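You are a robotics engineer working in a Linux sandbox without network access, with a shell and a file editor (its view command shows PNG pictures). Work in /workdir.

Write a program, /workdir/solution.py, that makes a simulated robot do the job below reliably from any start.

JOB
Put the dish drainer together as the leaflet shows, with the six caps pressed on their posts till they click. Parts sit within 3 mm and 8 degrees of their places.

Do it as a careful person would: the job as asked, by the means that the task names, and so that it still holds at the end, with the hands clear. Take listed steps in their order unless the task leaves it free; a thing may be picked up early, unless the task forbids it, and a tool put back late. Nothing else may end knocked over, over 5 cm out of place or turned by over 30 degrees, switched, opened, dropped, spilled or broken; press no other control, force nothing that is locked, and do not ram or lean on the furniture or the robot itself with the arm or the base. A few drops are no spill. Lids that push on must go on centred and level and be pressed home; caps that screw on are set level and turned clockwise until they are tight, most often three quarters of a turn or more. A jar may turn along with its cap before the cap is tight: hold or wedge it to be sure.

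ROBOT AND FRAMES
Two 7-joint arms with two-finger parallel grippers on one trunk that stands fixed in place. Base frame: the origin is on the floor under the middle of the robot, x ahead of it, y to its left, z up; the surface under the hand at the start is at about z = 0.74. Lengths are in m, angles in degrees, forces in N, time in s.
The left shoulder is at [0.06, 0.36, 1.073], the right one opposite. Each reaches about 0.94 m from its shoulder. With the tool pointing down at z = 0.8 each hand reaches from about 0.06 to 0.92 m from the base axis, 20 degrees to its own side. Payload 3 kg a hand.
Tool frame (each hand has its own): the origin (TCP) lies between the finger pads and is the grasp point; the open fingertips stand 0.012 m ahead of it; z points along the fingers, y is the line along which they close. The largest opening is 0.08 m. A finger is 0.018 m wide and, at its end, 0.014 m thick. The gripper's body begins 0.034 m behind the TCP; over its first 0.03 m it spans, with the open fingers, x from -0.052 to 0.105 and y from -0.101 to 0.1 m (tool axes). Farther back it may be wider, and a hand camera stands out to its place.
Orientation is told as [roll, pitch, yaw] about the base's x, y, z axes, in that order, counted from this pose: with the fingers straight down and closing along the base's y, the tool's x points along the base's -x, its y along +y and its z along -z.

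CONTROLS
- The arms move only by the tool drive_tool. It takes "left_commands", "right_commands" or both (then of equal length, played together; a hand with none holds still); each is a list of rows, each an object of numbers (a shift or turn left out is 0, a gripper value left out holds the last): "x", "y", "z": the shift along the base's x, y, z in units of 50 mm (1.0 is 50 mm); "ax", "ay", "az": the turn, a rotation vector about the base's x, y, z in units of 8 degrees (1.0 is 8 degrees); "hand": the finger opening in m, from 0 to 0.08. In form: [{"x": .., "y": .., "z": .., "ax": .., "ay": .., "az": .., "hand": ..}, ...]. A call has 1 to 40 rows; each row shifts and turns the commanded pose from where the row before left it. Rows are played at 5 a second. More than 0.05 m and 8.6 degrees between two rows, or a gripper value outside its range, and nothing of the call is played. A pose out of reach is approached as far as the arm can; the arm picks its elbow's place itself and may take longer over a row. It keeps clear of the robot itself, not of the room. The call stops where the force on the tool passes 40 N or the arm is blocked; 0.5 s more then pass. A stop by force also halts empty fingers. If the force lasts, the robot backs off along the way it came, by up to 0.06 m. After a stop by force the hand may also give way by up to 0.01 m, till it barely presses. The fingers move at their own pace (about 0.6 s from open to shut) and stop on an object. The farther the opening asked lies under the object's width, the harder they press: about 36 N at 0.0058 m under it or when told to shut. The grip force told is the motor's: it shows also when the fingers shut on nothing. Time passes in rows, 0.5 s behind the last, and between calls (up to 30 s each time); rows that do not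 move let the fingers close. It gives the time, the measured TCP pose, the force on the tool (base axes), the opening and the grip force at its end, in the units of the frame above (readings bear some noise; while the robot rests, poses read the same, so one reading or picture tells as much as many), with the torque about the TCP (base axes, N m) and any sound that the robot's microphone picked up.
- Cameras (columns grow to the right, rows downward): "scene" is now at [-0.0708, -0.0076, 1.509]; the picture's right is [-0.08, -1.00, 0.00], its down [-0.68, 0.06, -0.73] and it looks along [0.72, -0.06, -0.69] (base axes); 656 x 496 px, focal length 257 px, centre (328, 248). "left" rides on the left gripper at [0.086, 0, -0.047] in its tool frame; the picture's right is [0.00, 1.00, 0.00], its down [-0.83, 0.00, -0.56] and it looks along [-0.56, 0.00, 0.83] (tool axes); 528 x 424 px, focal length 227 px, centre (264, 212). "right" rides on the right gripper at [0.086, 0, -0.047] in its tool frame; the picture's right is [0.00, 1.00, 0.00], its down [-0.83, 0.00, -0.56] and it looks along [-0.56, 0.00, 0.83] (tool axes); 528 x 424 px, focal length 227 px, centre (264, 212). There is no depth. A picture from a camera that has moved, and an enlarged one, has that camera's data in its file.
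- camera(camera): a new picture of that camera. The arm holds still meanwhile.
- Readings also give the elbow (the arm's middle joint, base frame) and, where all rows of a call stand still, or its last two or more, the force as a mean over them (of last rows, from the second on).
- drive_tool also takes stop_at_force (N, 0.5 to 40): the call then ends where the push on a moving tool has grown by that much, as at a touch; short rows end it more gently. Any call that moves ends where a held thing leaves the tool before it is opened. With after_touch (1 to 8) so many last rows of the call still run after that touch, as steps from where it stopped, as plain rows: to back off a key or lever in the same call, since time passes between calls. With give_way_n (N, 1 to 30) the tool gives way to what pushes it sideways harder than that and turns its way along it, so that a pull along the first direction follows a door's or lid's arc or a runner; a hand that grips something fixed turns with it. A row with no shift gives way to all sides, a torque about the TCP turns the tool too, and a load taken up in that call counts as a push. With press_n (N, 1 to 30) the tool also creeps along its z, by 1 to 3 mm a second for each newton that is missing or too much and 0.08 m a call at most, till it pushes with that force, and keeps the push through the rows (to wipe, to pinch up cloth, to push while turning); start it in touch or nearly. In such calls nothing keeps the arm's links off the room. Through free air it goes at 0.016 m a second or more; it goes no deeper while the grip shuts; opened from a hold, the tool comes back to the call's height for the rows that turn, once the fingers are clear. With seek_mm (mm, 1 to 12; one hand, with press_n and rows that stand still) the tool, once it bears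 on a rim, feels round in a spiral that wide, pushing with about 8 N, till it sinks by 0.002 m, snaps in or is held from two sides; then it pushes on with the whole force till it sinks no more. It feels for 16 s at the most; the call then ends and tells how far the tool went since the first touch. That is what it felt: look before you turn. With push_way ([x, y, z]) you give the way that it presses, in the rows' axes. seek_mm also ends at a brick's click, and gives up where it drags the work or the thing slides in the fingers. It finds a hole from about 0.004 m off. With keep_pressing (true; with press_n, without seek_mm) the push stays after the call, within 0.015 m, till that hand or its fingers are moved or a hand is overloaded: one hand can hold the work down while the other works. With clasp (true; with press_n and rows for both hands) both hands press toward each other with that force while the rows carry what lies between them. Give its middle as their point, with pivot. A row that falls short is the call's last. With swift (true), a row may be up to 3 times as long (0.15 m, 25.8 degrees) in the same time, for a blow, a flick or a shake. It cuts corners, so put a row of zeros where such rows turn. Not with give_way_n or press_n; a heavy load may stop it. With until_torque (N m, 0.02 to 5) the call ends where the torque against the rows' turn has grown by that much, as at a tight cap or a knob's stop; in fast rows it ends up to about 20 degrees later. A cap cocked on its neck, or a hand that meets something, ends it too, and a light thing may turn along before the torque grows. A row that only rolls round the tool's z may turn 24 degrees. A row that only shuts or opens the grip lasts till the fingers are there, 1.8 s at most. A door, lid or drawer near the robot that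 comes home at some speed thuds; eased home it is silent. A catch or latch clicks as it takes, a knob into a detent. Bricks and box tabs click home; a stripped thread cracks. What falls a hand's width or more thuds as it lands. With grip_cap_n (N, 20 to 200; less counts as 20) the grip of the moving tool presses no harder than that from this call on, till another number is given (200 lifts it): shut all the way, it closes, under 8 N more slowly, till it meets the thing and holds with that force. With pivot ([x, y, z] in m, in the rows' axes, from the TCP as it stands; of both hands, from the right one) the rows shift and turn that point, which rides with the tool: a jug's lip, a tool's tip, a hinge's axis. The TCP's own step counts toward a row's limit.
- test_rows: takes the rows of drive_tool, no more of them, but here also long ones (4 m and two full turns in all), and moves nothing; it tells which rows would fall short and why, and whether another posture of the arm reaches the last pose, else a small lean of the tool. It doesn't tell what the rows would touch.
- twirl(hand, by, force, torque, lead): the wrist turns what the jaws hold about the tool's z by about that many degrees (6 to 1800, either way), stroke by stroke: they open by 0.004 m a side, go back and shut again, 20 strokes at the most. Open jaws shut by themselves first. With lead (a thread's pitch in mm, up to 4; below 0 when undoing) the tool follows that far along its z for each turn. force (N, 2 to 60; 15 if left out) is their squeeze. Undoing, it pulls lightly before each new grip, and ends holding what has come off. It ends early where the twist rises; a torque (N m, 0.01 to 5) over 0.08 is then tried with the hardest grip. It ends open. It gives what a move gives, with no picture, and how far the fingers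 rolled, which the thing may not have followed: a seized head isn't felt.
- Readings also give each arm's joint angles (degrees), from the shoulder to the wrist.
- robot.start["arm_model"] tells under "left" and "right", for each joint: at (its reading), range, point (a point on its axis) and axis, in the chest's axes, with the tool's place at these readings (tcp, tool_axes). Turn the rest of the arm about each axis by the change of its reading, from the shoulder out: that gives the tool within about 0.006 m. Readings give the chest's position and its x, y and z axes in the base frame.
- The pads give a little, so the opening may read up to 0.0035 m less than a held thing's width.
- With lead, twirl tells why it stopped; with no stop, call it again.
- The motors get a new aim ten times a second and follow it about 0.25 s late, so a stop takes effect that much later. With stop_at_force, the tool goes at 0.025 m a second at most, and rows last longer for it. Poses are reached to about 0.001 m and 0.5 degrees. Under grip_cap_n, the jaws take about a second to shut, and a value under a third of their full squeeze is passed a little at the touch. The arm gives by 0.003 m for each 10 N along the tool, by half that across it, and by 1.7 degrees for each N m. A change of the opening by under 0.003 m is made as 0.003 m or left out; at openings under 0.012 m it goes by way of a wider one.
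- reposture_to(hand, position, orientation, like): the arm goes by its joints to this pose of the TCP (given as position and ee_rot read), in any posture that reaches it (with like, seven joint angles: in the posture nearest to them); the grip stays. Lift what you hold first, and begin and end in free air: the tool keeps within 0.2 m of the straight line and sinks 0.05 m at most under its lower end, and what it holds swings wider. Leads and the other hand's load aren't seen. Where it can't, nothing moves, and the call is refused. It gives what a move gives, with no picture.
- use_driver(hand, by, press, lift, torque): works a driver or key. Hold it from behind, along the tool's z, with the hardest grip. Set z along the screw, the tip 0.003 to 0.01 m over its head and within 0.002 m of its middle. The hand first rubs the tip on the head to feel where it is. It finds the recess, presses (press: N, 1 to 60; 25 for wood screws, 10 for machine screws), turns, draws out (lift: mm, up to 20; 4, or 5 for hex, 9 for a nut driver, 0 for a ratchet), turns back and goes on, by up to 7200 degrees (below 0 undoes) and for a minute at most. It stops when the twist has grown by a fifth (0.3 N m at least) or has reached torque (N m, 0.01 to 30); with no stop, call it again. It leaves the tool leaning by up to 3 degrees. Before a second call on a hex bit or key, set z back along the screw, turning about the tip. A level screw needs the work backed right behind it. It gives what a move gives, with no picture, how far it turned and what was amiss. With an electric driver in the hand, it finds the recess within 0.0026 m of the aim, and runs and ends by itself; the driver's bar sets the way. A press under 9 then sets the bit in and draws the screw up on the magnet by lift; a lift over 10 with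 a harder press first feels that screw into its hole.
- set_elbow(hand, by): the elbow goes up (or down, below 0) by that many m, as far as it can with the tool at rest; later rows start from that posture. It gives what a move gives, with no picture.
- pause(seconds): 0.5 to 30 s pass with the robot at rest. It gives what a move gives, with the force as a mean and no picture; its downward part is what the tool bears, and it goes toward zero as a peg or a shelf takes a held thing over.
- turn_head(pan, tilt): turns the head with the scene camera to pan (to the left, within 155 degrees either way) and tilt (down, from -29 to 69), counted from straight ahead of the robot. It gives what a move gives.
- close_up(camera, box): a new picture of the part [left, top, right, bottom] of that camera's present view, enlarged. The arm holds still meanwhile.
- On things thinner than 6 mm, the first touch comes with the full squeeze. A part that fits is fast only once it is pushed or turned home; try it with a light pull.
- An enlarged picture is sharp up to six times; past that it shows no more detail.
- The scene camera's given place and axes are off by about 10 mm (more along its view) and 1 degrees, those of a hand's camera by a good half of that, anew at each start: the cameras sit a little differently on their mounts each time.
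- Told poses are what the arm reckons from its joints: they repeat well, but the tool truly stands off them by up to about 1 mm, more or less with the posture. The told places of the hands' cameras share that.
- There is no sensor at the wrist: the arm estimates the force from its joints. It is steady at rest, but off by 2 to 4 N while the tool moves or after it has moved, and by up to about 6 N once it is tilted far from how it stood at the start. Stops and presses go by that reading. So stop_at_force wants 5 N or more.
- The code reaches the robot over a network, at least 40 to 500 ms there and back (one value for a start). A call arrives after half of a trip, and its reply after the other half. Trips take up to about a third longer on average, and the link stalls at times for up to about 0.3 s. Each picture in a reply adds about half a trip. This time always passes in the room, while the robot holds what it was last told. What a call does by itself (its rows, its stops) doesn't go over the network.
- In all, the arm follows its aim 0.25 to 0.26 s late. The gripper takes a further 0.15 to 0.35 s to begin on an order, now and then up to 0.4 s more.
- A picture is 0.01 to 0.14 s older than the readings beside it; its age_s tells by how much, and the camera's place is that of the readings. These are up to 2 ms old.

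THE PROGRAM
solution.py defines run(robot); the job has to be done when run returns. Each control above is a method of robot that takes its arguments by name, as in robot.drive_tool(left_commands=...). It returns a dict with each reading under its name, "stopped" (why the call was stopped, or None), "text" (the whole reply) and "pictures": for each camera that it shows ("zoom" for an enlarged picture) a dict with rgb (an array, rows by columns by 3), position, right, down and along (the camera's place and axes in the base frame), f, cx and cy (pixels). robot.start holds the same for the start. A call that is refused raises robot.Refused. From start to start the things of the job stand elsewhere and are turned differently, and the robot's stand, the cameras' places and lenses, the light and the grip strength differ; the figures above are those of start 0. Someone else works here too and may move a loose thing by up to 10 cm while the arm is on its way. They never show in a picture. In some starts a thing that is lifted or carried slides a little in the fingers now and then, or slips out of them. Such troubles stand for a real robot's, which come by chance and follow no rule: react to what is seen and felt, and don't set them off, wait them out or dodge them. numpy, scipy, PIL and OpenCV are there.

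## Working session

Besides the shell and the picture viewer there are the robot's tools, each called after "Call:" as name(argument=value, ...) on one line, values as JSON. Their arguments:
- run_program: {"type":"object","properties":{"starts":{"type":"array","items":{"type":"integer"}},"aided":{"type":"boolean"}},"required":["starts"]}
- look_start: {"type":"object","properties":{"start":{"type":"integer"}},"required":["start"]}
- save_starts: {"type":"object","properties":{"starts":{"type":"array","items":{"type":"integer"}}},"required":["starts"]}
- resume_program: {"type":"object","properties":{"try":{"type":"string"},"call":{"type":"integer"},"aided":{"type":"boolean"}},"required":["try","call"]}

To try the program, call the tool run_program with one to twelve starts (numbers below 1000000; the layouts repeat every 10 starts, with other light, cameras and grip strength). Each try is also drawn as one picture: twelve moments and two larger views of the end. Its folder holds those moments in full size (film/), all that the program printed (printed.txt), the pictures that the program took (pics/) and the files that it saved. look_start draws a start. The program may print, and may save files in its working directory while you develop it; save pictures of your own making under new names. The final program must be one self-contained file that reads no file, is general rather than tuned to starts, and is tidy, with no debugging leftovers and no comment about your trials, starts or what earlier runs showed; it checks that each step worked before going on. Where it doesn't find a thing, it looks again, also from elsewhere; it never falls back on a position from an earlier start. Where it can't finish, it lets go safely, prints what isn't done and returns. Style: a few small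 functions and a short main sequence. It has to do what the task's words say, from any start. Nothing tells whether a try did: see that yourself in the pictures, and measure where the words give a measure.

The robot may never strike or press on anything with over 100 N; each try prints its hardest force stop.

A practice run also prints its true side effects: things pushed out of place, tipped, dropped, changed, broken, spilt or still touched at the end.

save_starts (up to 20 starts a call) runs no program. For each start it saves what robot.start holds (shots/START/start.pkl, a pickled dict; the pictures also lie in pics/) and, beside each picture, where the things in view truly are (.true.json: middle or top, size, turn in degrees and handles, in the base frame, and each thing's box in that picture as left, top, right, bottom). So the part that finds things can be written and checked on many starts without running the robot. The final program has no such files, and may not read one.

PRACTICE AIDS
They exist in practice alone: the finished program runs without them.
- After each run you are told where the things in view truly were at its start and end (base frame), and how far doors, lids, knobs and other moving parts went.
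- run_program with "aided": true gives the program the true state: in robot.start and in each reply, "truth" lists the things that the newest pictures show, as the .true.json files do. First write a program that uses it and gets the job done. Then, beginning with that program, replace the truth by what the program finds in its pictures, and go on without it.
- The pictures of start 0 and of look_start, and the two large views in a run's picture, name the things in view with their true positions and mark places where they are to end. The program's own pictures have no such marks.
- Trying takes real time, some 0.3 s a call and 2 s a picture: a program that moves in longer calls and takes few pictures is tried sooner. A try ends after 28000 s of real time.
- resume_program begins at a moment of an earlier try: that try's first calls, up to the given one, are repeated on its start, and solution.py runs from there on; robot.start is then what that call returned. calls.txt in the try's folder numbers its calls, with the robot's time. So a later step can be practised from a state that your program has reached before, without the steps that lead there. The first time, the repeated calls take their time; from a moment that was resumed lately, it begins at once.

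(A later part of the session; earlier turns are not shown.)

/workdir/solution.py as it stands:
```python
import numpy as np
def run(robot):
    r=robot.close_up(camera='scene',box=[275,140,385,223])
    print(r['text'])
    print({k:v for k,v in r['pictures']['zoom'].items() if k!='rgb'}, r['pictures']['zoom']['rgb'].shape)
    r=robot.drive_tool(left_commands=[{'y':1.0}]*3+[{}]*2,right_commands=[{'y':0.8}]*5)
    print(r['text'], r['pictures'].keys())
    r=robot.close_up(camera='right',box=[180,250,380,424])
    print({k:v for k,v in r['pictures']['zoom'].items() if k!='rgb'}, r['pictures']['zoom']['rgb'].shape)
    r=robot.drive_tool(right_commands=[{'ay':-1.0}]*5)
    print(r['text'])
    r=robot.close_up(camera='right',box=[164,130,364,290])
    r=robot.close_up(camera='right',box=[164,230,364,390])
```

View /workdir/pics/all_scene.png

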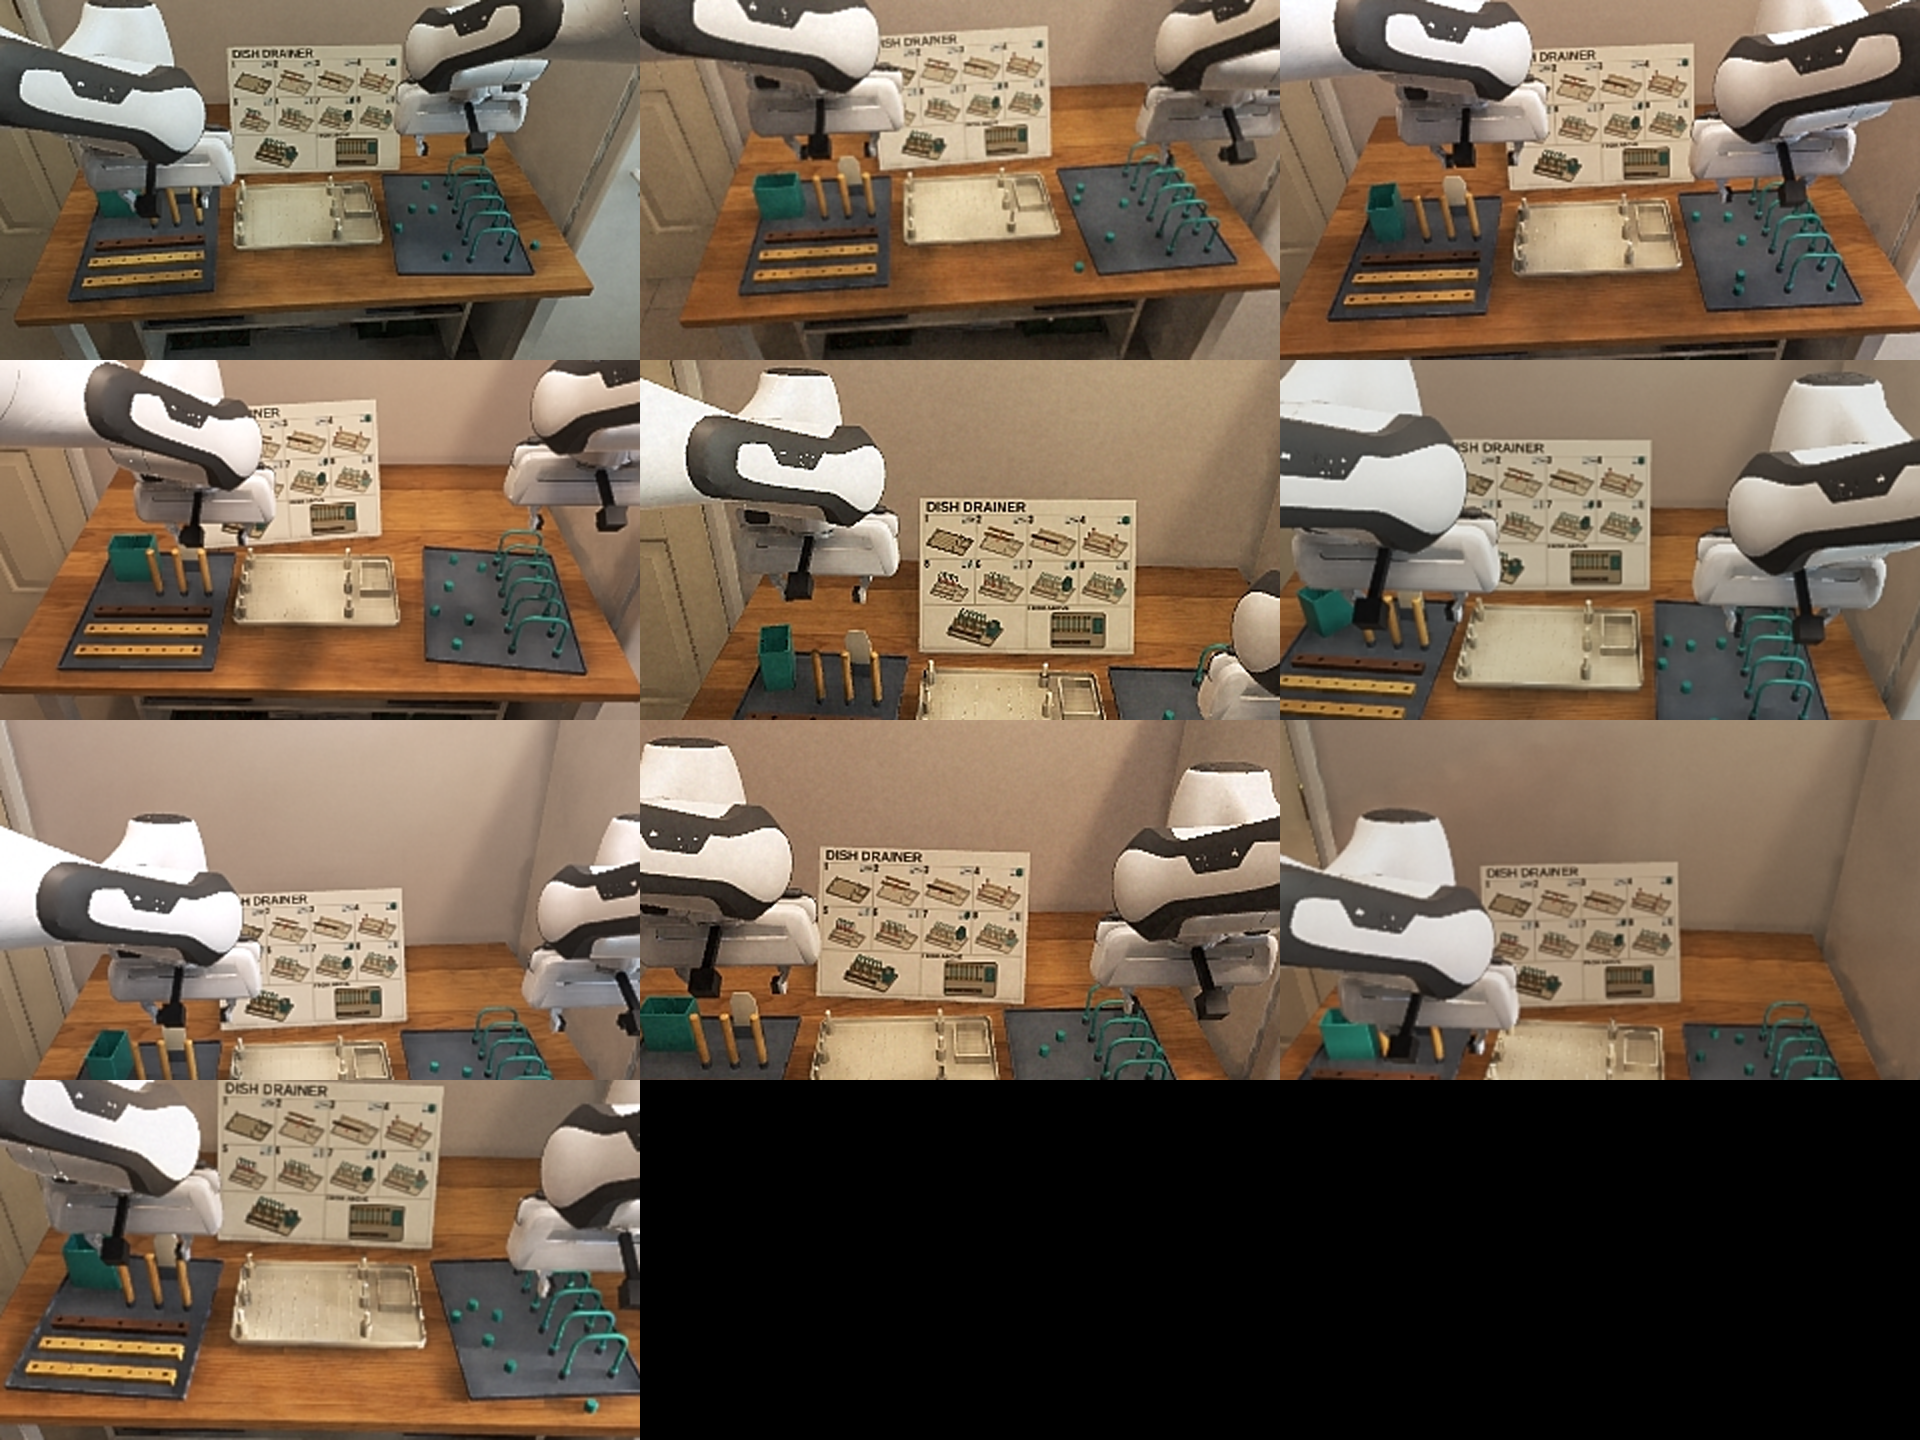

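Call:
run_program(starts=[0], aided=true)

```text
start 0: the program ran to its end; ended at 6 s after 6 calls; force stops 0; side effects: none; picture: runs/003_start0/film.png
truly, at the start (base frame, m): plate rail middle [0.617, 0.271, 0.751], turned -88.0 degrees; plate rail middle [0.671, 0.273, 0.751], turned -88.0 degrees; cup rail middle [0.725, 0.274, 0.751], turned -88.0 degrees; plate hoop middle [0.628, -0.435, 0.791], turned -94.0 degrees; plate hoop middle [0.68, -0.439, 0.791], turned -94.0 degrees; plate hoop middle [0.731, -0.442, 0.791], turned -94.0 degrees; plate hoop middle [0.783, -0.446, 0.791], turned -94.0 degrees; plate hoop middle [0.835, -0.449, 0.791], turned -94.0 degrees; plate hoop middle [0.887, -0.453, 0.791], turned -94.0 degrees; cup peg middle [0.784, 0.276, 0.802], turned -88.0 degrees; cup peg middle [0.786, 0.226, 0.802], turned -88.0 degrees; cup peg middle [0.787, 0.176, 0.802], turned -88.0 degrees; cutlery holder middle [0.847, 0.353, 0.786], turned 2.0 degrees; cutlery divider middle [0.866, 0.223, 0.794], turned -88.0 degrees; post cap middle [0.664, -0.549, 0.748], turned 86.0 degrees; post cap middle [0.641, -0.35, 0.752], turned 78.0 degrees
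truly, at the end (base frame, m): plate rail middle [0.617, 0.271, 0.751], turned -88.0 degrees; plate rail middle [0.671, 0.273, 0.751], turned -88.0 degrees; cup rail middle [0.725, 0.274, 0.751], turned -88.0 degrees; plate hoop middle [0.628, -0.435, 0.791], turned -94.0 degrees; plate hoop middle [0.68, -0.439, 0.791], turned -94.0 degrees; plate hoop middle [0.731, -0.442, 0.791], turned -94.0 degrees; plate hoop middle [0.783, -0.446, 0.791], turned -94.0 degrees; plate hoop middle [0.835, -0.449, 0.791], turned -94.0 degrees; plate hoop middle [0.887, -0.453, 0.791], turned -94.0 degrees; cup peg middle [0.784, 0.276, 0.802], turned -88.0 degrees; cup peg middle [0.786, 0.226, 0.802], turned -88.0 degrees; cup peg middle [0.787, 0.176, 0.802], turned -88.0 degrees; cutlery holder middle [0.847, 0.353, 0.786], turned 2.0 degrees; cutlery divider middle [0.866, 0.223, 0.794], turned -88.0 degrees; post cap middle [0.798, -0.309, 0.752], turned -176.0 degrees; post cap middle [0.734, -0.265, 0.752], turned -24.0 degrees
5.96 times; it has an f, cx and cy of its own
{'position': array([-0.0708, -0.0076,  1.509 ]), 'right': array([-0.0814, -0.9967,  0.    ]), 'down': array([-0.6847,  0.0559, -0.7267]), 'along': array([ 0.7243, -0.0591, -0.687 ]), 'f': 1531.1, 'cx': 316.1, 'cy': 644.6, 'age_s': 0.081} (496, 656, 3)
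clock: 2.2
left_position: [0.5095, 0.3034, 1.0357]
left_ee_rot: [0.0, 0.0, 0.0]
left_ft_force: [0.4, -1.5, -1.4]
left_wrist_torque: [0.15, -0.09, -0.15]
left_width: 0.0801
left_finger_force: 0.1
left_joint angles: [11.6, -13.8, -4.4, 139.5, -1.3, 54.3, 8.2]
left_elbow: [0.0659, 0.3649, 1.4001]
right_position: [0.61, -0.0933, 1.0434]
right_ee_rot: [-0.2, 0.0, 0.0]
right_ft_force: [-0.1, 0.3, -0.9]
right_wrist_torque: [0.25, -0.19, -0.06]
right_width: 0.0801
right_finger_force: 0.0
right_joint angles: [16.1, 12.5, 10.6, 106.6, -2.8, 61.2, 27.7]
right_elbow: [0.1978, -0.3048, 1.364]
left joints allow a turn about the tool's z of: [260.0, -110.0]
right joints allow a turn about the tool's z of: [90.0, -240.0]
chest position: [-0.0, -0.0001, 1.0732]
chest axes: [[1.0, 0.0001, 0.0], [-0.0001, 1.0, 0.0002], [0.0, -0.0002, 1.0]]
head pan, tilt: [-4.7, 43.4] dict_keys([])
{'position': array([ 0.524 , -0.0935,  1.0917]), 'right': array([-0.0012,  1.    , -0.0012]), 'down': array([0.8264, 0.0015, 0.5632]), 'along': array([ 5.632e-01, -3.000e-04, -8.264e-01]), 'f': 552.6, 'cx': 225.0, 'cy': -92.6, 'age_s': 0.104} (424, 528, 3)
clock: 4.6
left_position: [0.5094, 0.3036, 1.0355]
left_ee_rot: [0.0, 0.0, 0.0]
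left_ft_force: [1.2, -1.7, -0.4]
left_wrist_torque: [0.13, 0.02, -0.06]
left_width: 0.0801
left_finger_force: 0.0
left_joint angles: [11.6, -13.8, -4.4, 139.5, -1.3, 54.3, 8.2]
left_elbow: [0.0659, 0.3649, 1.4001]
right_position: [0.6096, -0.0938, 1.0448]
right_ee_rot: [-0.2, -40.0, 0.0]
right_ft_force: [-2.3, -0.3, -2.4]
right_wrist_torque: [-0.33, -0.49, -0.04]
right_width: 0.0801
right_finger_force: 0.0
right_joint angles: [20.0, 2.8, 4.6, 129.3, -57.1, 19.0, 74.8]
right_elbow: [0.1488, -0.3202, 1.385]
right joints allow a turn about the tool's z of: [40.0, -280.0]
chest position: [-0.0001, 0.0001, 1.0732]
chest axes: [[1.0, 0.0, 0.0001], [0.0, 1.0, -0.0001], [-0.0001, 0.0001, 1.0]]
head pan, tilt: [-4.7, 43.4]
```

```bash
cd /workdir; ls -R runs/003_start0; cat runs/003_start0/calls.txt; cat runs/003_start0/printed.txt | head -30
```

```text
runs/003_start0:
calls.txt
film
film.png
pics
printed.txt
solution.py

runs/003_start0/film:
00_0s.png
01_0s.png
02_0s.png
03_5s.png
04_5s.png
05_5s.png
06_5s.png
07_5s.png
08_5s.png
09_6s.png
10_6s.png
11_6s.png

runs/003_start0/pics:
000_left.json
000_left.png
000_right.json
000_right.png
000_scene.json
000_scene.png
001_zoom.json
001_zoom.png
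003_zoom.json
003_zoom.png
005_zoom.json
005_zoom.png
006_zoom.json
006_zoom.png
1 0.2 s close_up
2 2.2 s drive_tool
3 2.5 s close_up
4 4.6 s drive_tool
5 4.9 s close_up
6 5.4 s close_up
5.96 times; it has an f, cx and cy of its own
{'position': array([-0.0708, -0.0076,  1.509 ]), 'right': array([-0.0814, -0.9967,  0.    ]), 'down': array([-0.6847,  0.0559, -0.7267]), 'along': array([ 0.7243, -0.0591, -0.687 ]), 'f': 1531.1, 'cx': 316.1, 'cy': 644.6, 'age_s': 0.081} (496, 656, 3)
clock: 2.2
left_position: [0.5095, 0.3034, 1.0357]
left_ee_rot: [0.0, 0.0, 0.0]
left_ft_force: [0.4, -1.5, -1.4]
left_wrist_torque: [0.15, -0.09, -0.15]
left_width: 0.0801
left_finger_force: 0.1
left_joint angles: [11.6, -13.8, -4.4, 139.5, -1.3, 54.3, 8.2]
left_elbow: [0.0659, 0.3649, 1.4001]
right_position: [0.61, -0.0933, 1.0434]
right_ee_rot: [-0.2, 0.0, 0.0]
right_ft_force: [-0.1, 0.3, -0.9]
right_wrist_torque: [0.25, -0.19, -0.06]
right_width: 0.0801
right_finger_force: 0.0
right_joint angles: [16.1, 12.5, 10.6, 106.6, -2.8, 61.2, 27.7]
right_elbow: [0.1978, -0.3048, 1.364]
left joints allow a turn about the tool's z of: [260.0, -110.0]
right joints allow a turn about the tool's z of: [90.0, -240.0]
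chest position: [-0.0, -0.0001, 1.0732]
chest axes: [[1.0, 0.0001, 0.0], [-0.0001, 1.0, 0.0002], [0.0, -0.0002, 1.0]]
head pan, tilt: [-4.7, 43.4] dict_keys([])
{'position': array([ 0.524 , -0.0935,  1.0917]), 'right': array([-0.0012,  1.    , -0.0012]), 'down': array([0.8264, 0.0015, 0.5632]), 'along': array([ 5.632e-01, -3.000e-04, -8.264e-01]), 'f': 552.6, 'cx': 225.0, 'cy': -92.6, 'age_s': 0.104} (424, 528, 3)
clock: 4.6
left_position: [0.5094, 0.3036, 1.0355]
left_ee_rot: [0.0, 0.0, 0.0]
left_ft_force: [1.2, -1.7, -0.4]
left_wrist_torque: [0.13, 0.02, -0.06]
```

```bash
cd /workdir; python3 -c "
import cv2,numpy as np
a=[cv2.imread(f'runs/003_start0/pics/00{i}_zoom.png') for i in (1,3,5,6)]
a=[a[0][:424,:528]]+[x[::-1,::-1] for x in a[1:]]
cv2.imwrite('pics/t.png',np.vstack([np.hstack(a[:2]),np.hstack(a[2:])]))
"
```

```text
(no output)
```

View /workdir/pics/t.png

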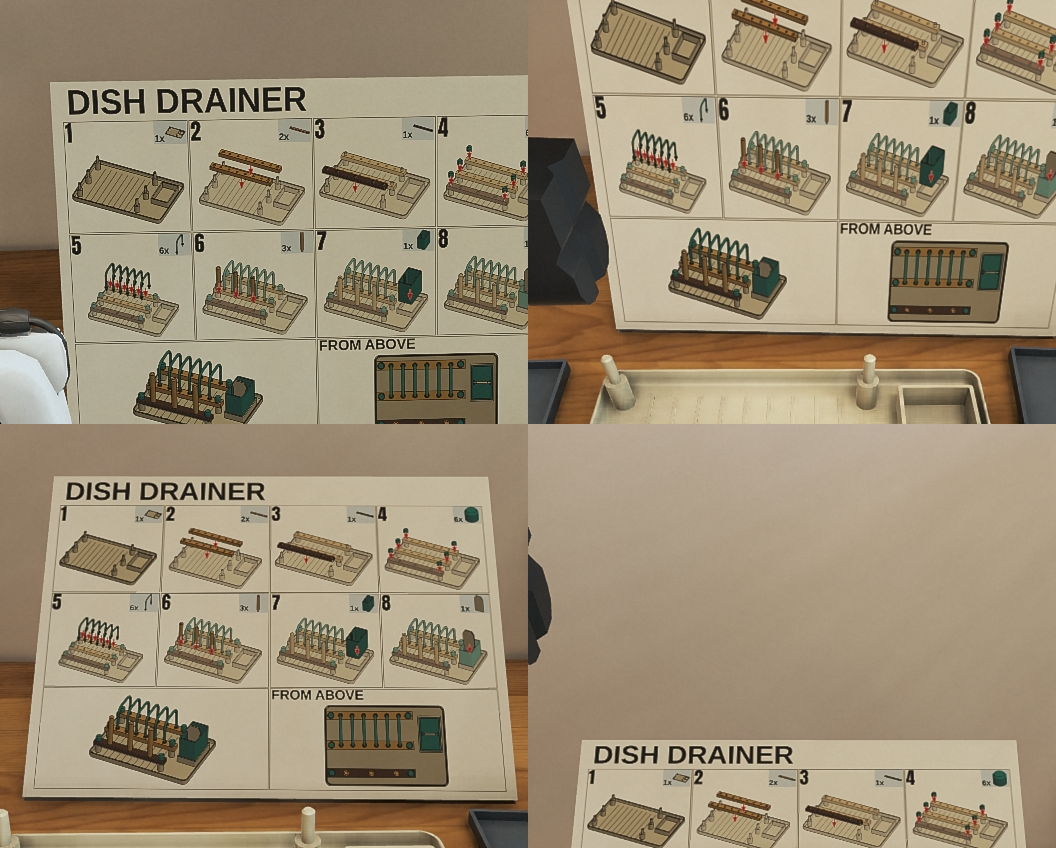

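View /workdir/runs/003_start0/film.png

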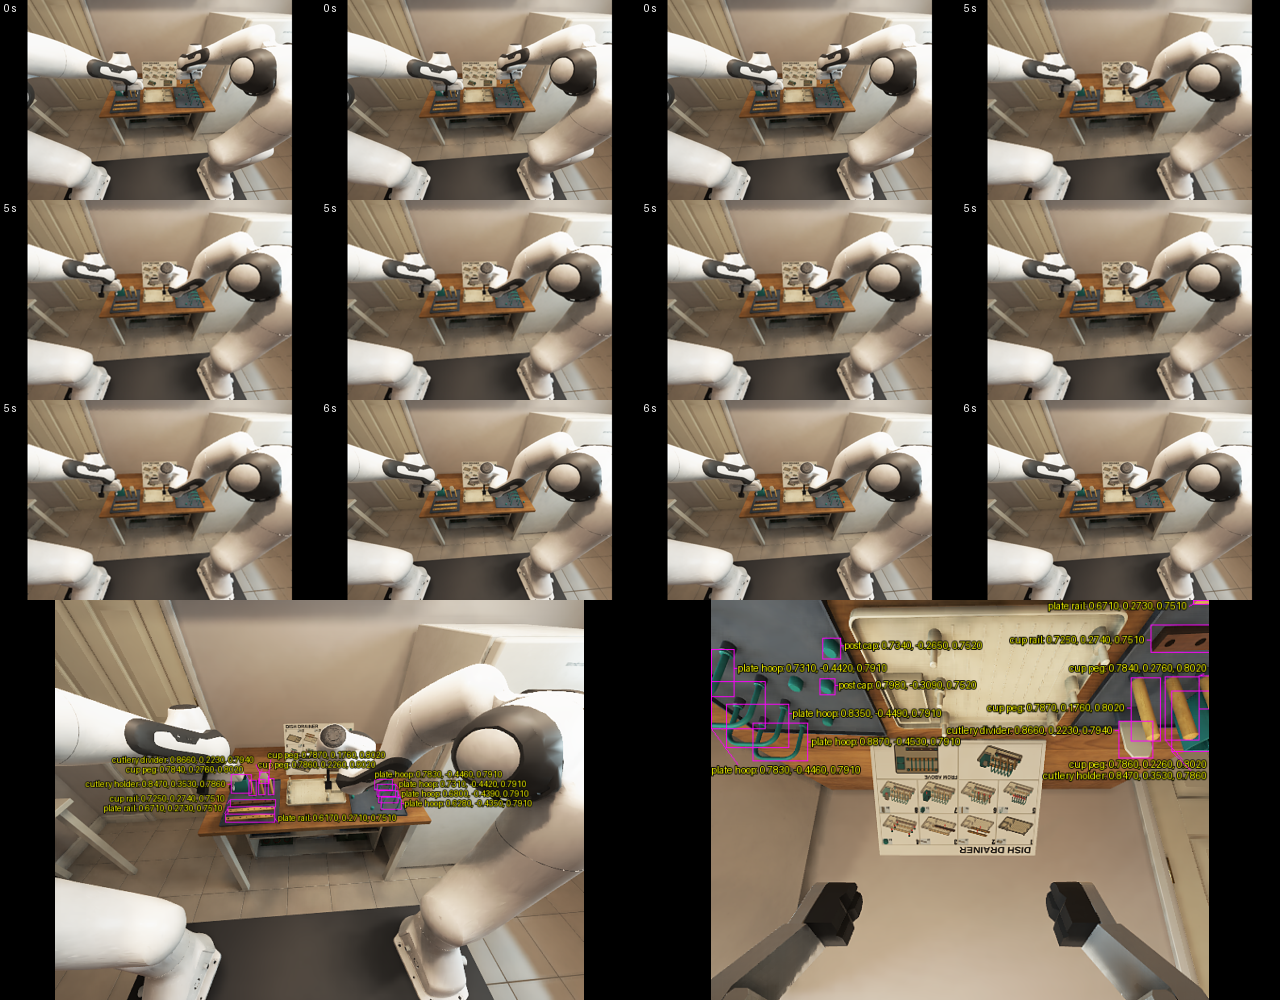

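```bash
cd /workdir; mkdir -p dev; cat > dev/base.py <<'E'
import numpy as np, pickle, cv2
from scipy.spatial.transform import Rotation as Rot
DOWN=np.diag([-1.,1.,-1.])
def rot(rpy): return Rot.from_euler('xyz',rpy,degrees=True).as_matrix()@DOWN
class Bot:
    def __init__(s,robot):
        s.r=robot; s.last=robot.start; s.log=[]
    def pose(s,h): return np.array(s.last[h+'_position']), rot(s.last[h+'_ee_rot'])
    def rows(s,h,p,rpy,step=0.04,hand=None):
        p0,R0=s.pose(h)
        d=np.array(p)-p0; w=Rot.from_matrix(rot(rpy)@R0.T).as_rotvec(degrees=True)
        n=int(max(1,np.ceil(np.linalg.norm(d)/step),np.ceil(np.linalg.norm(w)/7.5)))
        row=dict(zip(('x','y','z','ax','ay','az'),map(float,np.r_[d/n/0.05,w/n/8])))
        if hand is not None: row['hand']=hand
        return [row]*n
    def drive(s,h,rows,**k):
        s.last=s.r.drive_tool(**{h+'_commands':rows},**k)
        L=s.last
        print(h,L['clock'],L[h+'_position'],L[h+'_ee_rot'],'F',L[h+'_ft_force'],'w',L[h+'_width'],L[h+'_finger_force'],L['stopped'])
        return L
    def go(s,h,p,rpy=(0,0,0),step=0.04,hand=None,**k):
        return s.drive(h,s.rows(h,p,rpy,step,hand)+[{}],**k)
    def snap(s,h,box=None,tag=''):
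        r=s.r.camera(camera=h) if box is None else s.r.close_up(camera=h,box=[int(b) for b in box])
        pic=dict(r['pictures'][h if box is None else 'zoom'])
        pic['tag']=tag; pic['hand']=h; pic['box']=box; pic['read']={k:v for k,v in s.last.items() if k not in('pictures','text')}; pic['truth']=r.get('truth')
        pic['keys']={k:v for k,v in r.items() if k not in('pictures',)}
        s.log.append(pic); return pic
    def zoom(s,h,P,z,tag=''):
        p,R=s.pose(h); C=p+R@[.086,0,-.047]; M=np.array([[0,1,0],[-.8265,0,-.563],[-.563,0,.8265]])@R.T
        q=M@(np.array(P)-C); u=264+227*q[0]/q[2]; v=212+227*q[1]/q[2]
        w,hh=264/z,212/z; u=np.clip(u,w,528-w); v=np.clip(v,hh,424-hh)
        return s.snap(h,[u-w,v-hh,u+w,v+hh],tag)
    def save(s): pickle.dump(s.log,open('log.pkl','wb'))
E
cat dev/base.py > solution.py; cat >> solution.py <<'E'
def run(robot):
    b=Bot(robot)
    print(robot.start['truth'])
    b.go('left',[0.6,0.35,1.0])
    b.go('right',[0.74,-0.06,0.92])
    b.snap('right'); b.zoom('right',[0.78,-0.06,0.75],1.6)
    b.zoom('right',[0.80,-0.17,0.75],3)
    b.go('right',[0.80,-0.06,0.94],[0,25,0])
    b.snap('right'); 
    b.go('right',[0.70,-0.42,0.92])
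    b.snap('right'); b.zoom('right',[0.63,-0.435,0.78],2)
    b.go('right',[0.56,-0.42,0.84],[0,-20,0])
    b.snap('right'); b.zoom('right',[0.63,-0.435,0.78],2.5);b.zoom('right',[0.641,-0.35,0.752],6)
    b.go('right',[0.6,-0.42,0.95])
    b.go('left',[0.66,0.27,0.88])
    b.snap('left'); b.zoom('left',[0.67,0.2,0.75],3); b.zoom('left',[0.786,0.226,0.78],2.5)
    b.go('left',[0.85,0.29,0.92])
    b.snap('left'); b.zoom('left',[0.847,0.353,0.8],2); b.zoom('left',[0.866,0.223,0.79],2)
    b.go('left',[0.85,0.29,0.95],[0,0,60])
    b.snap('left')
    print(b.log[0]['keys'])
    b.save()
E
```

```text
(no output)
```

Call:
run_program(starts=[0], aided=true)

```text
start 0: the program ran to its end; ended at 28 s after 25 calls; force stops 0; side effects: none; picture: runs/004_start0/film.png
truly, at the start (base frame, m): plate rail middle [0.617, 0.271, 0.751], turned -88.0 degrees; plate rail middle [0.671, 0.273, 0.751], turned -88.0 degrees; cup rail middle [0.725, 0.274, 0.751], turned -88.0 degrees; plate hoop middle [0.628, -0.435, 0.791], turned -94.0 degrees; plate hoop middle [0.68, -0.439, 0.791], turned -94.0 degrees; plate hoop middle [0.731, -0.442, 0.791], turned -94.0 degrees; plate hoop middle [0.783, -0.446, 0.791], turned -94.0 degrees; plate hoop middle [0.835, -0.449, 0.791], turned -94.0 degrees; plate hoop middle [0.887, -0.453, 0.791], turned -94.0 degrees; cup peg middle [0.784, 0.276, 0.802], turned -88.0 degrees; cup peg middle [0.786, 0.226, 0.802], turned -88.0 degrees; cup peg middle [0.787, 0.176, 0.802], turned -88.0 degrees; cutlery holder middle [0.847, 0.353, 0.786], turned 2.0 degrees; cutlery divider middle [0.866, 0.223, 0.794], turned -88.0 degrees; post cap middle [0.664, -0.549, 0.748], turned 86.0 degrees; post cap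 middle [0.641, -0.35, 0.752], turned 78.0 degrees
truly, at the end (base frame, m): plate rail middle [0.617, 0.271, 0.751], turned -88.0 degrees; plate rail middle [0.671, 0.273, 0.751], turned -88.0 degrees; cup rail middle [0.725, 0.274, 0.751], turned -88.0 degrees; plate hoop middle [0.628, -0.435, 0.791], turned -94.0 degrees; plate hoop middle [0.68, -0.439, 0.791], turned -94.0 degrees; plate hoop middle [0.731, -0.442, 0.791], turned -94.0 degrees; plate hoop middle [0.783, -0.446, 0.791], turned -94.0 degrees; plate hoop middle [0.835, -0.449, 0.791], turned -94.0 degrees; plate hoop middle [0.887, -0.453, 0.791], turned -94.0 degrees; cup peg middle [0.784, 0.276, 0.802], turned -88.0 degrees; cup peg middle [0.786, 0.226, 0.802], turned -88.0 degrees; cup peg middle [0.787, 0.176, 0.802], turned -88.0 degrees; cutlery holder middle [0.847, 0.353, 0.786], turned 2.0 degrees; cutlery divider middle [0.866, 0.223, 0.794], turned -88.0 degrees; post cap middle [0.664, -0.549, 0.748], turned 86.0 degrees; post cap middle [0.641, -0.35, 0.752], turned 78.0 degrees
98, 0.2904, 0.9204] [0.0, 0.0, 0.1] F [1.2, -0.4, -1.6] w 0.0801 0.0 None
left 27.6 [0.8501, 0.2899, 0.9503] [0.0, 0.0, 59.9] F [-0.6, 0.0, -1.2] w 0.0801 0.0 None
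{'stopped': None, 'text': 'taken', 'taken': '', 'truth': [{'name': 'plate rail', 'centre': [0.617, 0.271, 0.751], 'size': [0.23, 0.022, 0.014], 'yaw': -88.0, 'tilt': 0, 'foot_top_z': [0.744, 0.758]}, {'name': 'plate rail', 'centre': [0.671, 0.273, 0.751], 'size': [0.23, 0.022, 0.014], 'yaw': -88.0, 'tilt': 0, 'foot_top_z': [0.744, 0.758]}, {'name': 'cup rail', 'centre': [0.725, 0.274, 0.751], 'size': [0.23, 0.022, 0.014], 'yaw': -88.0, 'tilt': 0, 'foot_top_z': [0.744, 0.758]}, {'name': 'plate hoop', 'centre': [0.628, -0.435, 0.791], 'size': [0.09, 0.012, 0.092], 'yaw': -94.0, 'tilt': 0, 'foot_top_z': [0.745, 0.837]}, {'name': 'plate hoop', 'centre': [0.68, -0.439, 0.791], 'size': [0.09, 0.012, 0.092], 'yaw': -94.0, 'tilt': 0, 'foot_top_z': [0.745, 0.837]}, {'name': 'plate hoop', 'centre': [0.731, -0.442, 0.791], 'size': [0.09, 0.012, 0.092], 'yaw': -94.0, 'tilt': 0, 'foot_top_z': [0.745, 0.837]}, {'name': 'plate hoop', 'centre': [0.783, -0.446, 0.791], 'size': [0.09, 0.012, 0.092], 'yaw': -94.0, 'tilt': 0, 'foot_top_z': [0.745, 0.837]}, {'name': 'plate hoop', 'centre': [0.835, -0.449, 0.791], 'size': [0.09, 0.012, 0.092], 'yaw': -94.0, 'tilt': 0, 'foot_top_z': [0.745, 0.837]}, {'name': 'plate hoop', 'centre': [0.887, -0.453, 0.791], 'size': [0.09, 0.012, 0.092], 'yaw': -94.0, 'tilt': 0, 'foot_top_z': [0.745, 0.837]}, {'name': 'cup peg', 'centre': [0.784, 0.276, 0.802], 'size': [0.015, 0.015, 0.113], 'yaw': -88.0, 'tilt': 0, 'foot_top_z': [0.745, 0.858]}, {'name': 'cup peg', 'centre': [0.786, 0.226, 0.802], 'size': [0.015, 0.015, 0.113], 'yaw': -88.0, 'tilt': 0, 'foot_top_z': [0.745, 0.858]}, {'name': 'cup peg', 'centre': [0.787, 0.176, 0.802], 'size': [0.015, 0.015, 0.113], 'yaw': -88.0, 'tilt': 0, 'foot_top_z': [0.745, 0.858]}, {'name': 'cutlery holder', 'centre': [0.847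, 0.353, 0.786], 'size': [0.054, 0.088, 0.085], 'yaw': 2.0, 'tilt': 0, 'foot_top_z': [0.744, 0.829]}, {'name': 'cutlery divider', 'centre': [0.866, 0.223, 0.794], 'size': [0.046, 0.004, 0.101], 'yaw': -88.0, 'tilt': 0, 'foot_top_z': [0.744, 0.845]}, {'name': 'post cap', 'centre': [0.798, -0.309, 0.752], 'size': [0.018, 0.018, 0.016], 'yaw': -176.0, 'tilt': 0, 'foot_top_z': [0.744, 0.76]}, {'name': 'post cap', 'centre': [0.734, -0.265, 0.752], 'size': [0.018, 0.018, 0.016], 'yaw': -24.0, 'tilt': 0, 'foot_top_z': [0.744, 0.76]}]}
```

```bash
cd /workdir; ls runs/004_start0; grep -E '^(left|right)' runs/004_start0/printed.txt; cat > dev/mont.py <<'E'
import sys,pickle,cv2,numpy as np
def mont(ims,out,cols=3,flip=False):
    ims=[cv2.resize(i,(528,424)) if i.shape[:2]!=(424,528) else i for i in ims]
    if flip: ims=[i[::-1,::-1] for i in ims]
    while len(ims)%cols: ims.append(ims[0]*0)
    cv2.imwrite(out,np.vstack([np.hstack(ims[i:i+cols]) for i in range(0,len(ims),cols)]))
if __name__=='__main__':
    L=pickle.load(open(sys.argv[1]+'/log.pkl','rb'))
    idx=[int(i) for i in sys.argv[2].split(',')]
    mont([L[i]['rgb'][:,:,::-1] for i in idx],'/workdir/pics/t.png',cols=int(sys.argv[3]) if len(sys.argv)>3 else 3,flip=True)
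E
python3 dev/mont.py runs/004_start0 0,1,2,3,4,5,6,7,8
```

```text
calls.txt
film
film.png
log.pkl
pics
printed.txt
solution.py
left 2.1 [0.6003, 0.3504, 0.9998] [-0.1, 0.0, 0.1] F [-0.4, -1.6, -1.8] w 0.0801 0.1 None
right 4.9 [0.7392, -0.0604, 0.92] [0.0, 0.0, 0.1] F [-1.0, -0.5, -0.5] w 0.0801 0.0 None
right 7.9 [0.7649, -0.0602, 0.9283] [0.0, 10.4, 0.0] F [0.5, -1.5, -1.7] w 0.0801 0.0 None
right 11.7 [0.6996, -0.4203, 0.9202] [0.0, 0.2, 0.0] F [-0.1, 0.2, -1.3] w 0.0801 0.1 None
right 14.8 [0.561, -0.4203, 0.8407] [0.1, -20.2, 0.0] F [-2.5, 0.5, -1.2] w 0.0801 0.0 None
right 17.9 [0.5993, -0.4199, 0.9493] [-0.2, 0.3, 0.2] F [-1.9, -0.5, -1.1] w 0.0801 0.0 None
left 19.7 [0.6598, 0.2696, 0.8794] [0.0, 0.0, 0.0] F [1.4, -1.1, -1.1] w 0.0801 0.1 None
left 23.5 [0.8498, 0.2904, 0.9204] [0.0, 0.0, 0.1] F [1.2, -0.4, -1.6] w 0.0801 0.0 None
left 27.6 [0.8501, 0.2899, 0.9503] [0.0, 0.0, 59.9] F [-0.6, 0.0, -1.2] w 0.0801 0.0 None
```

View /workdir/pics/t.png

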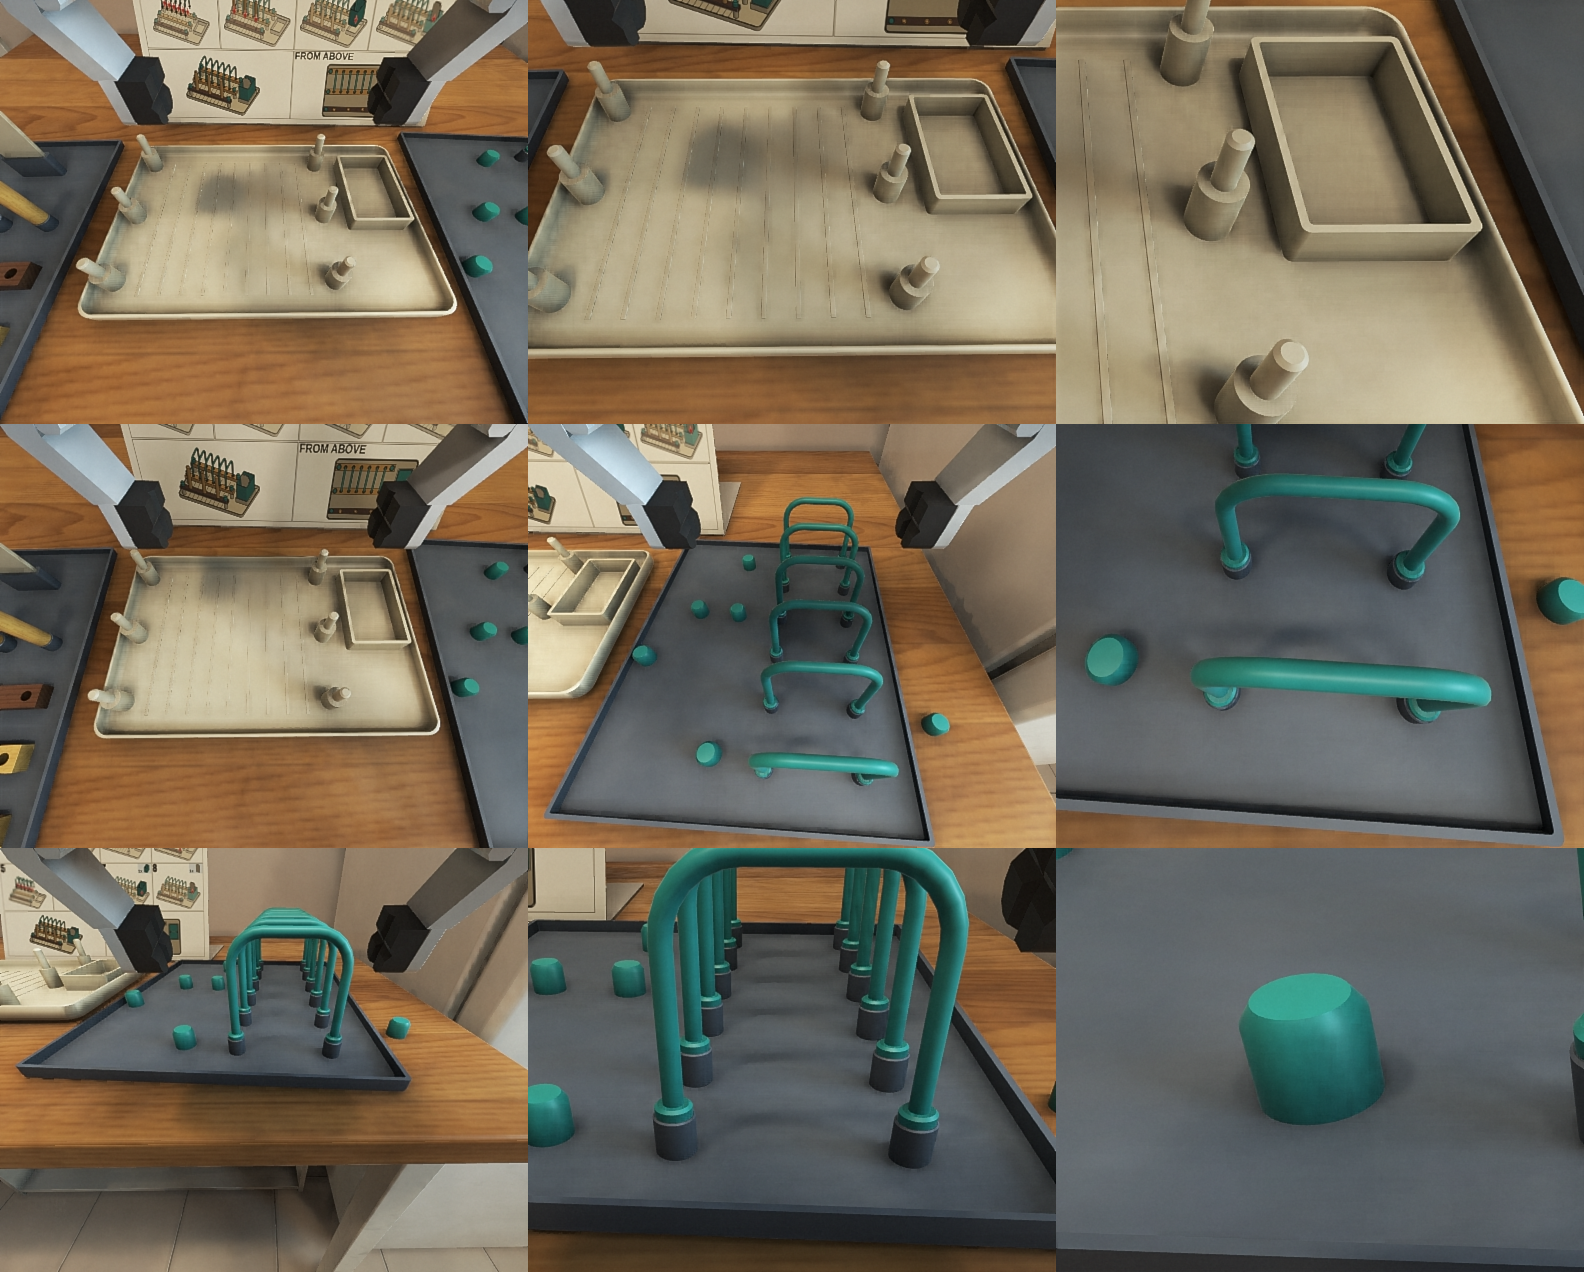

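```bash
cd /workdir; python3 dev/mont.py runs/004_start0 9,10,11,12,13,14
```

```text
(no output)
```

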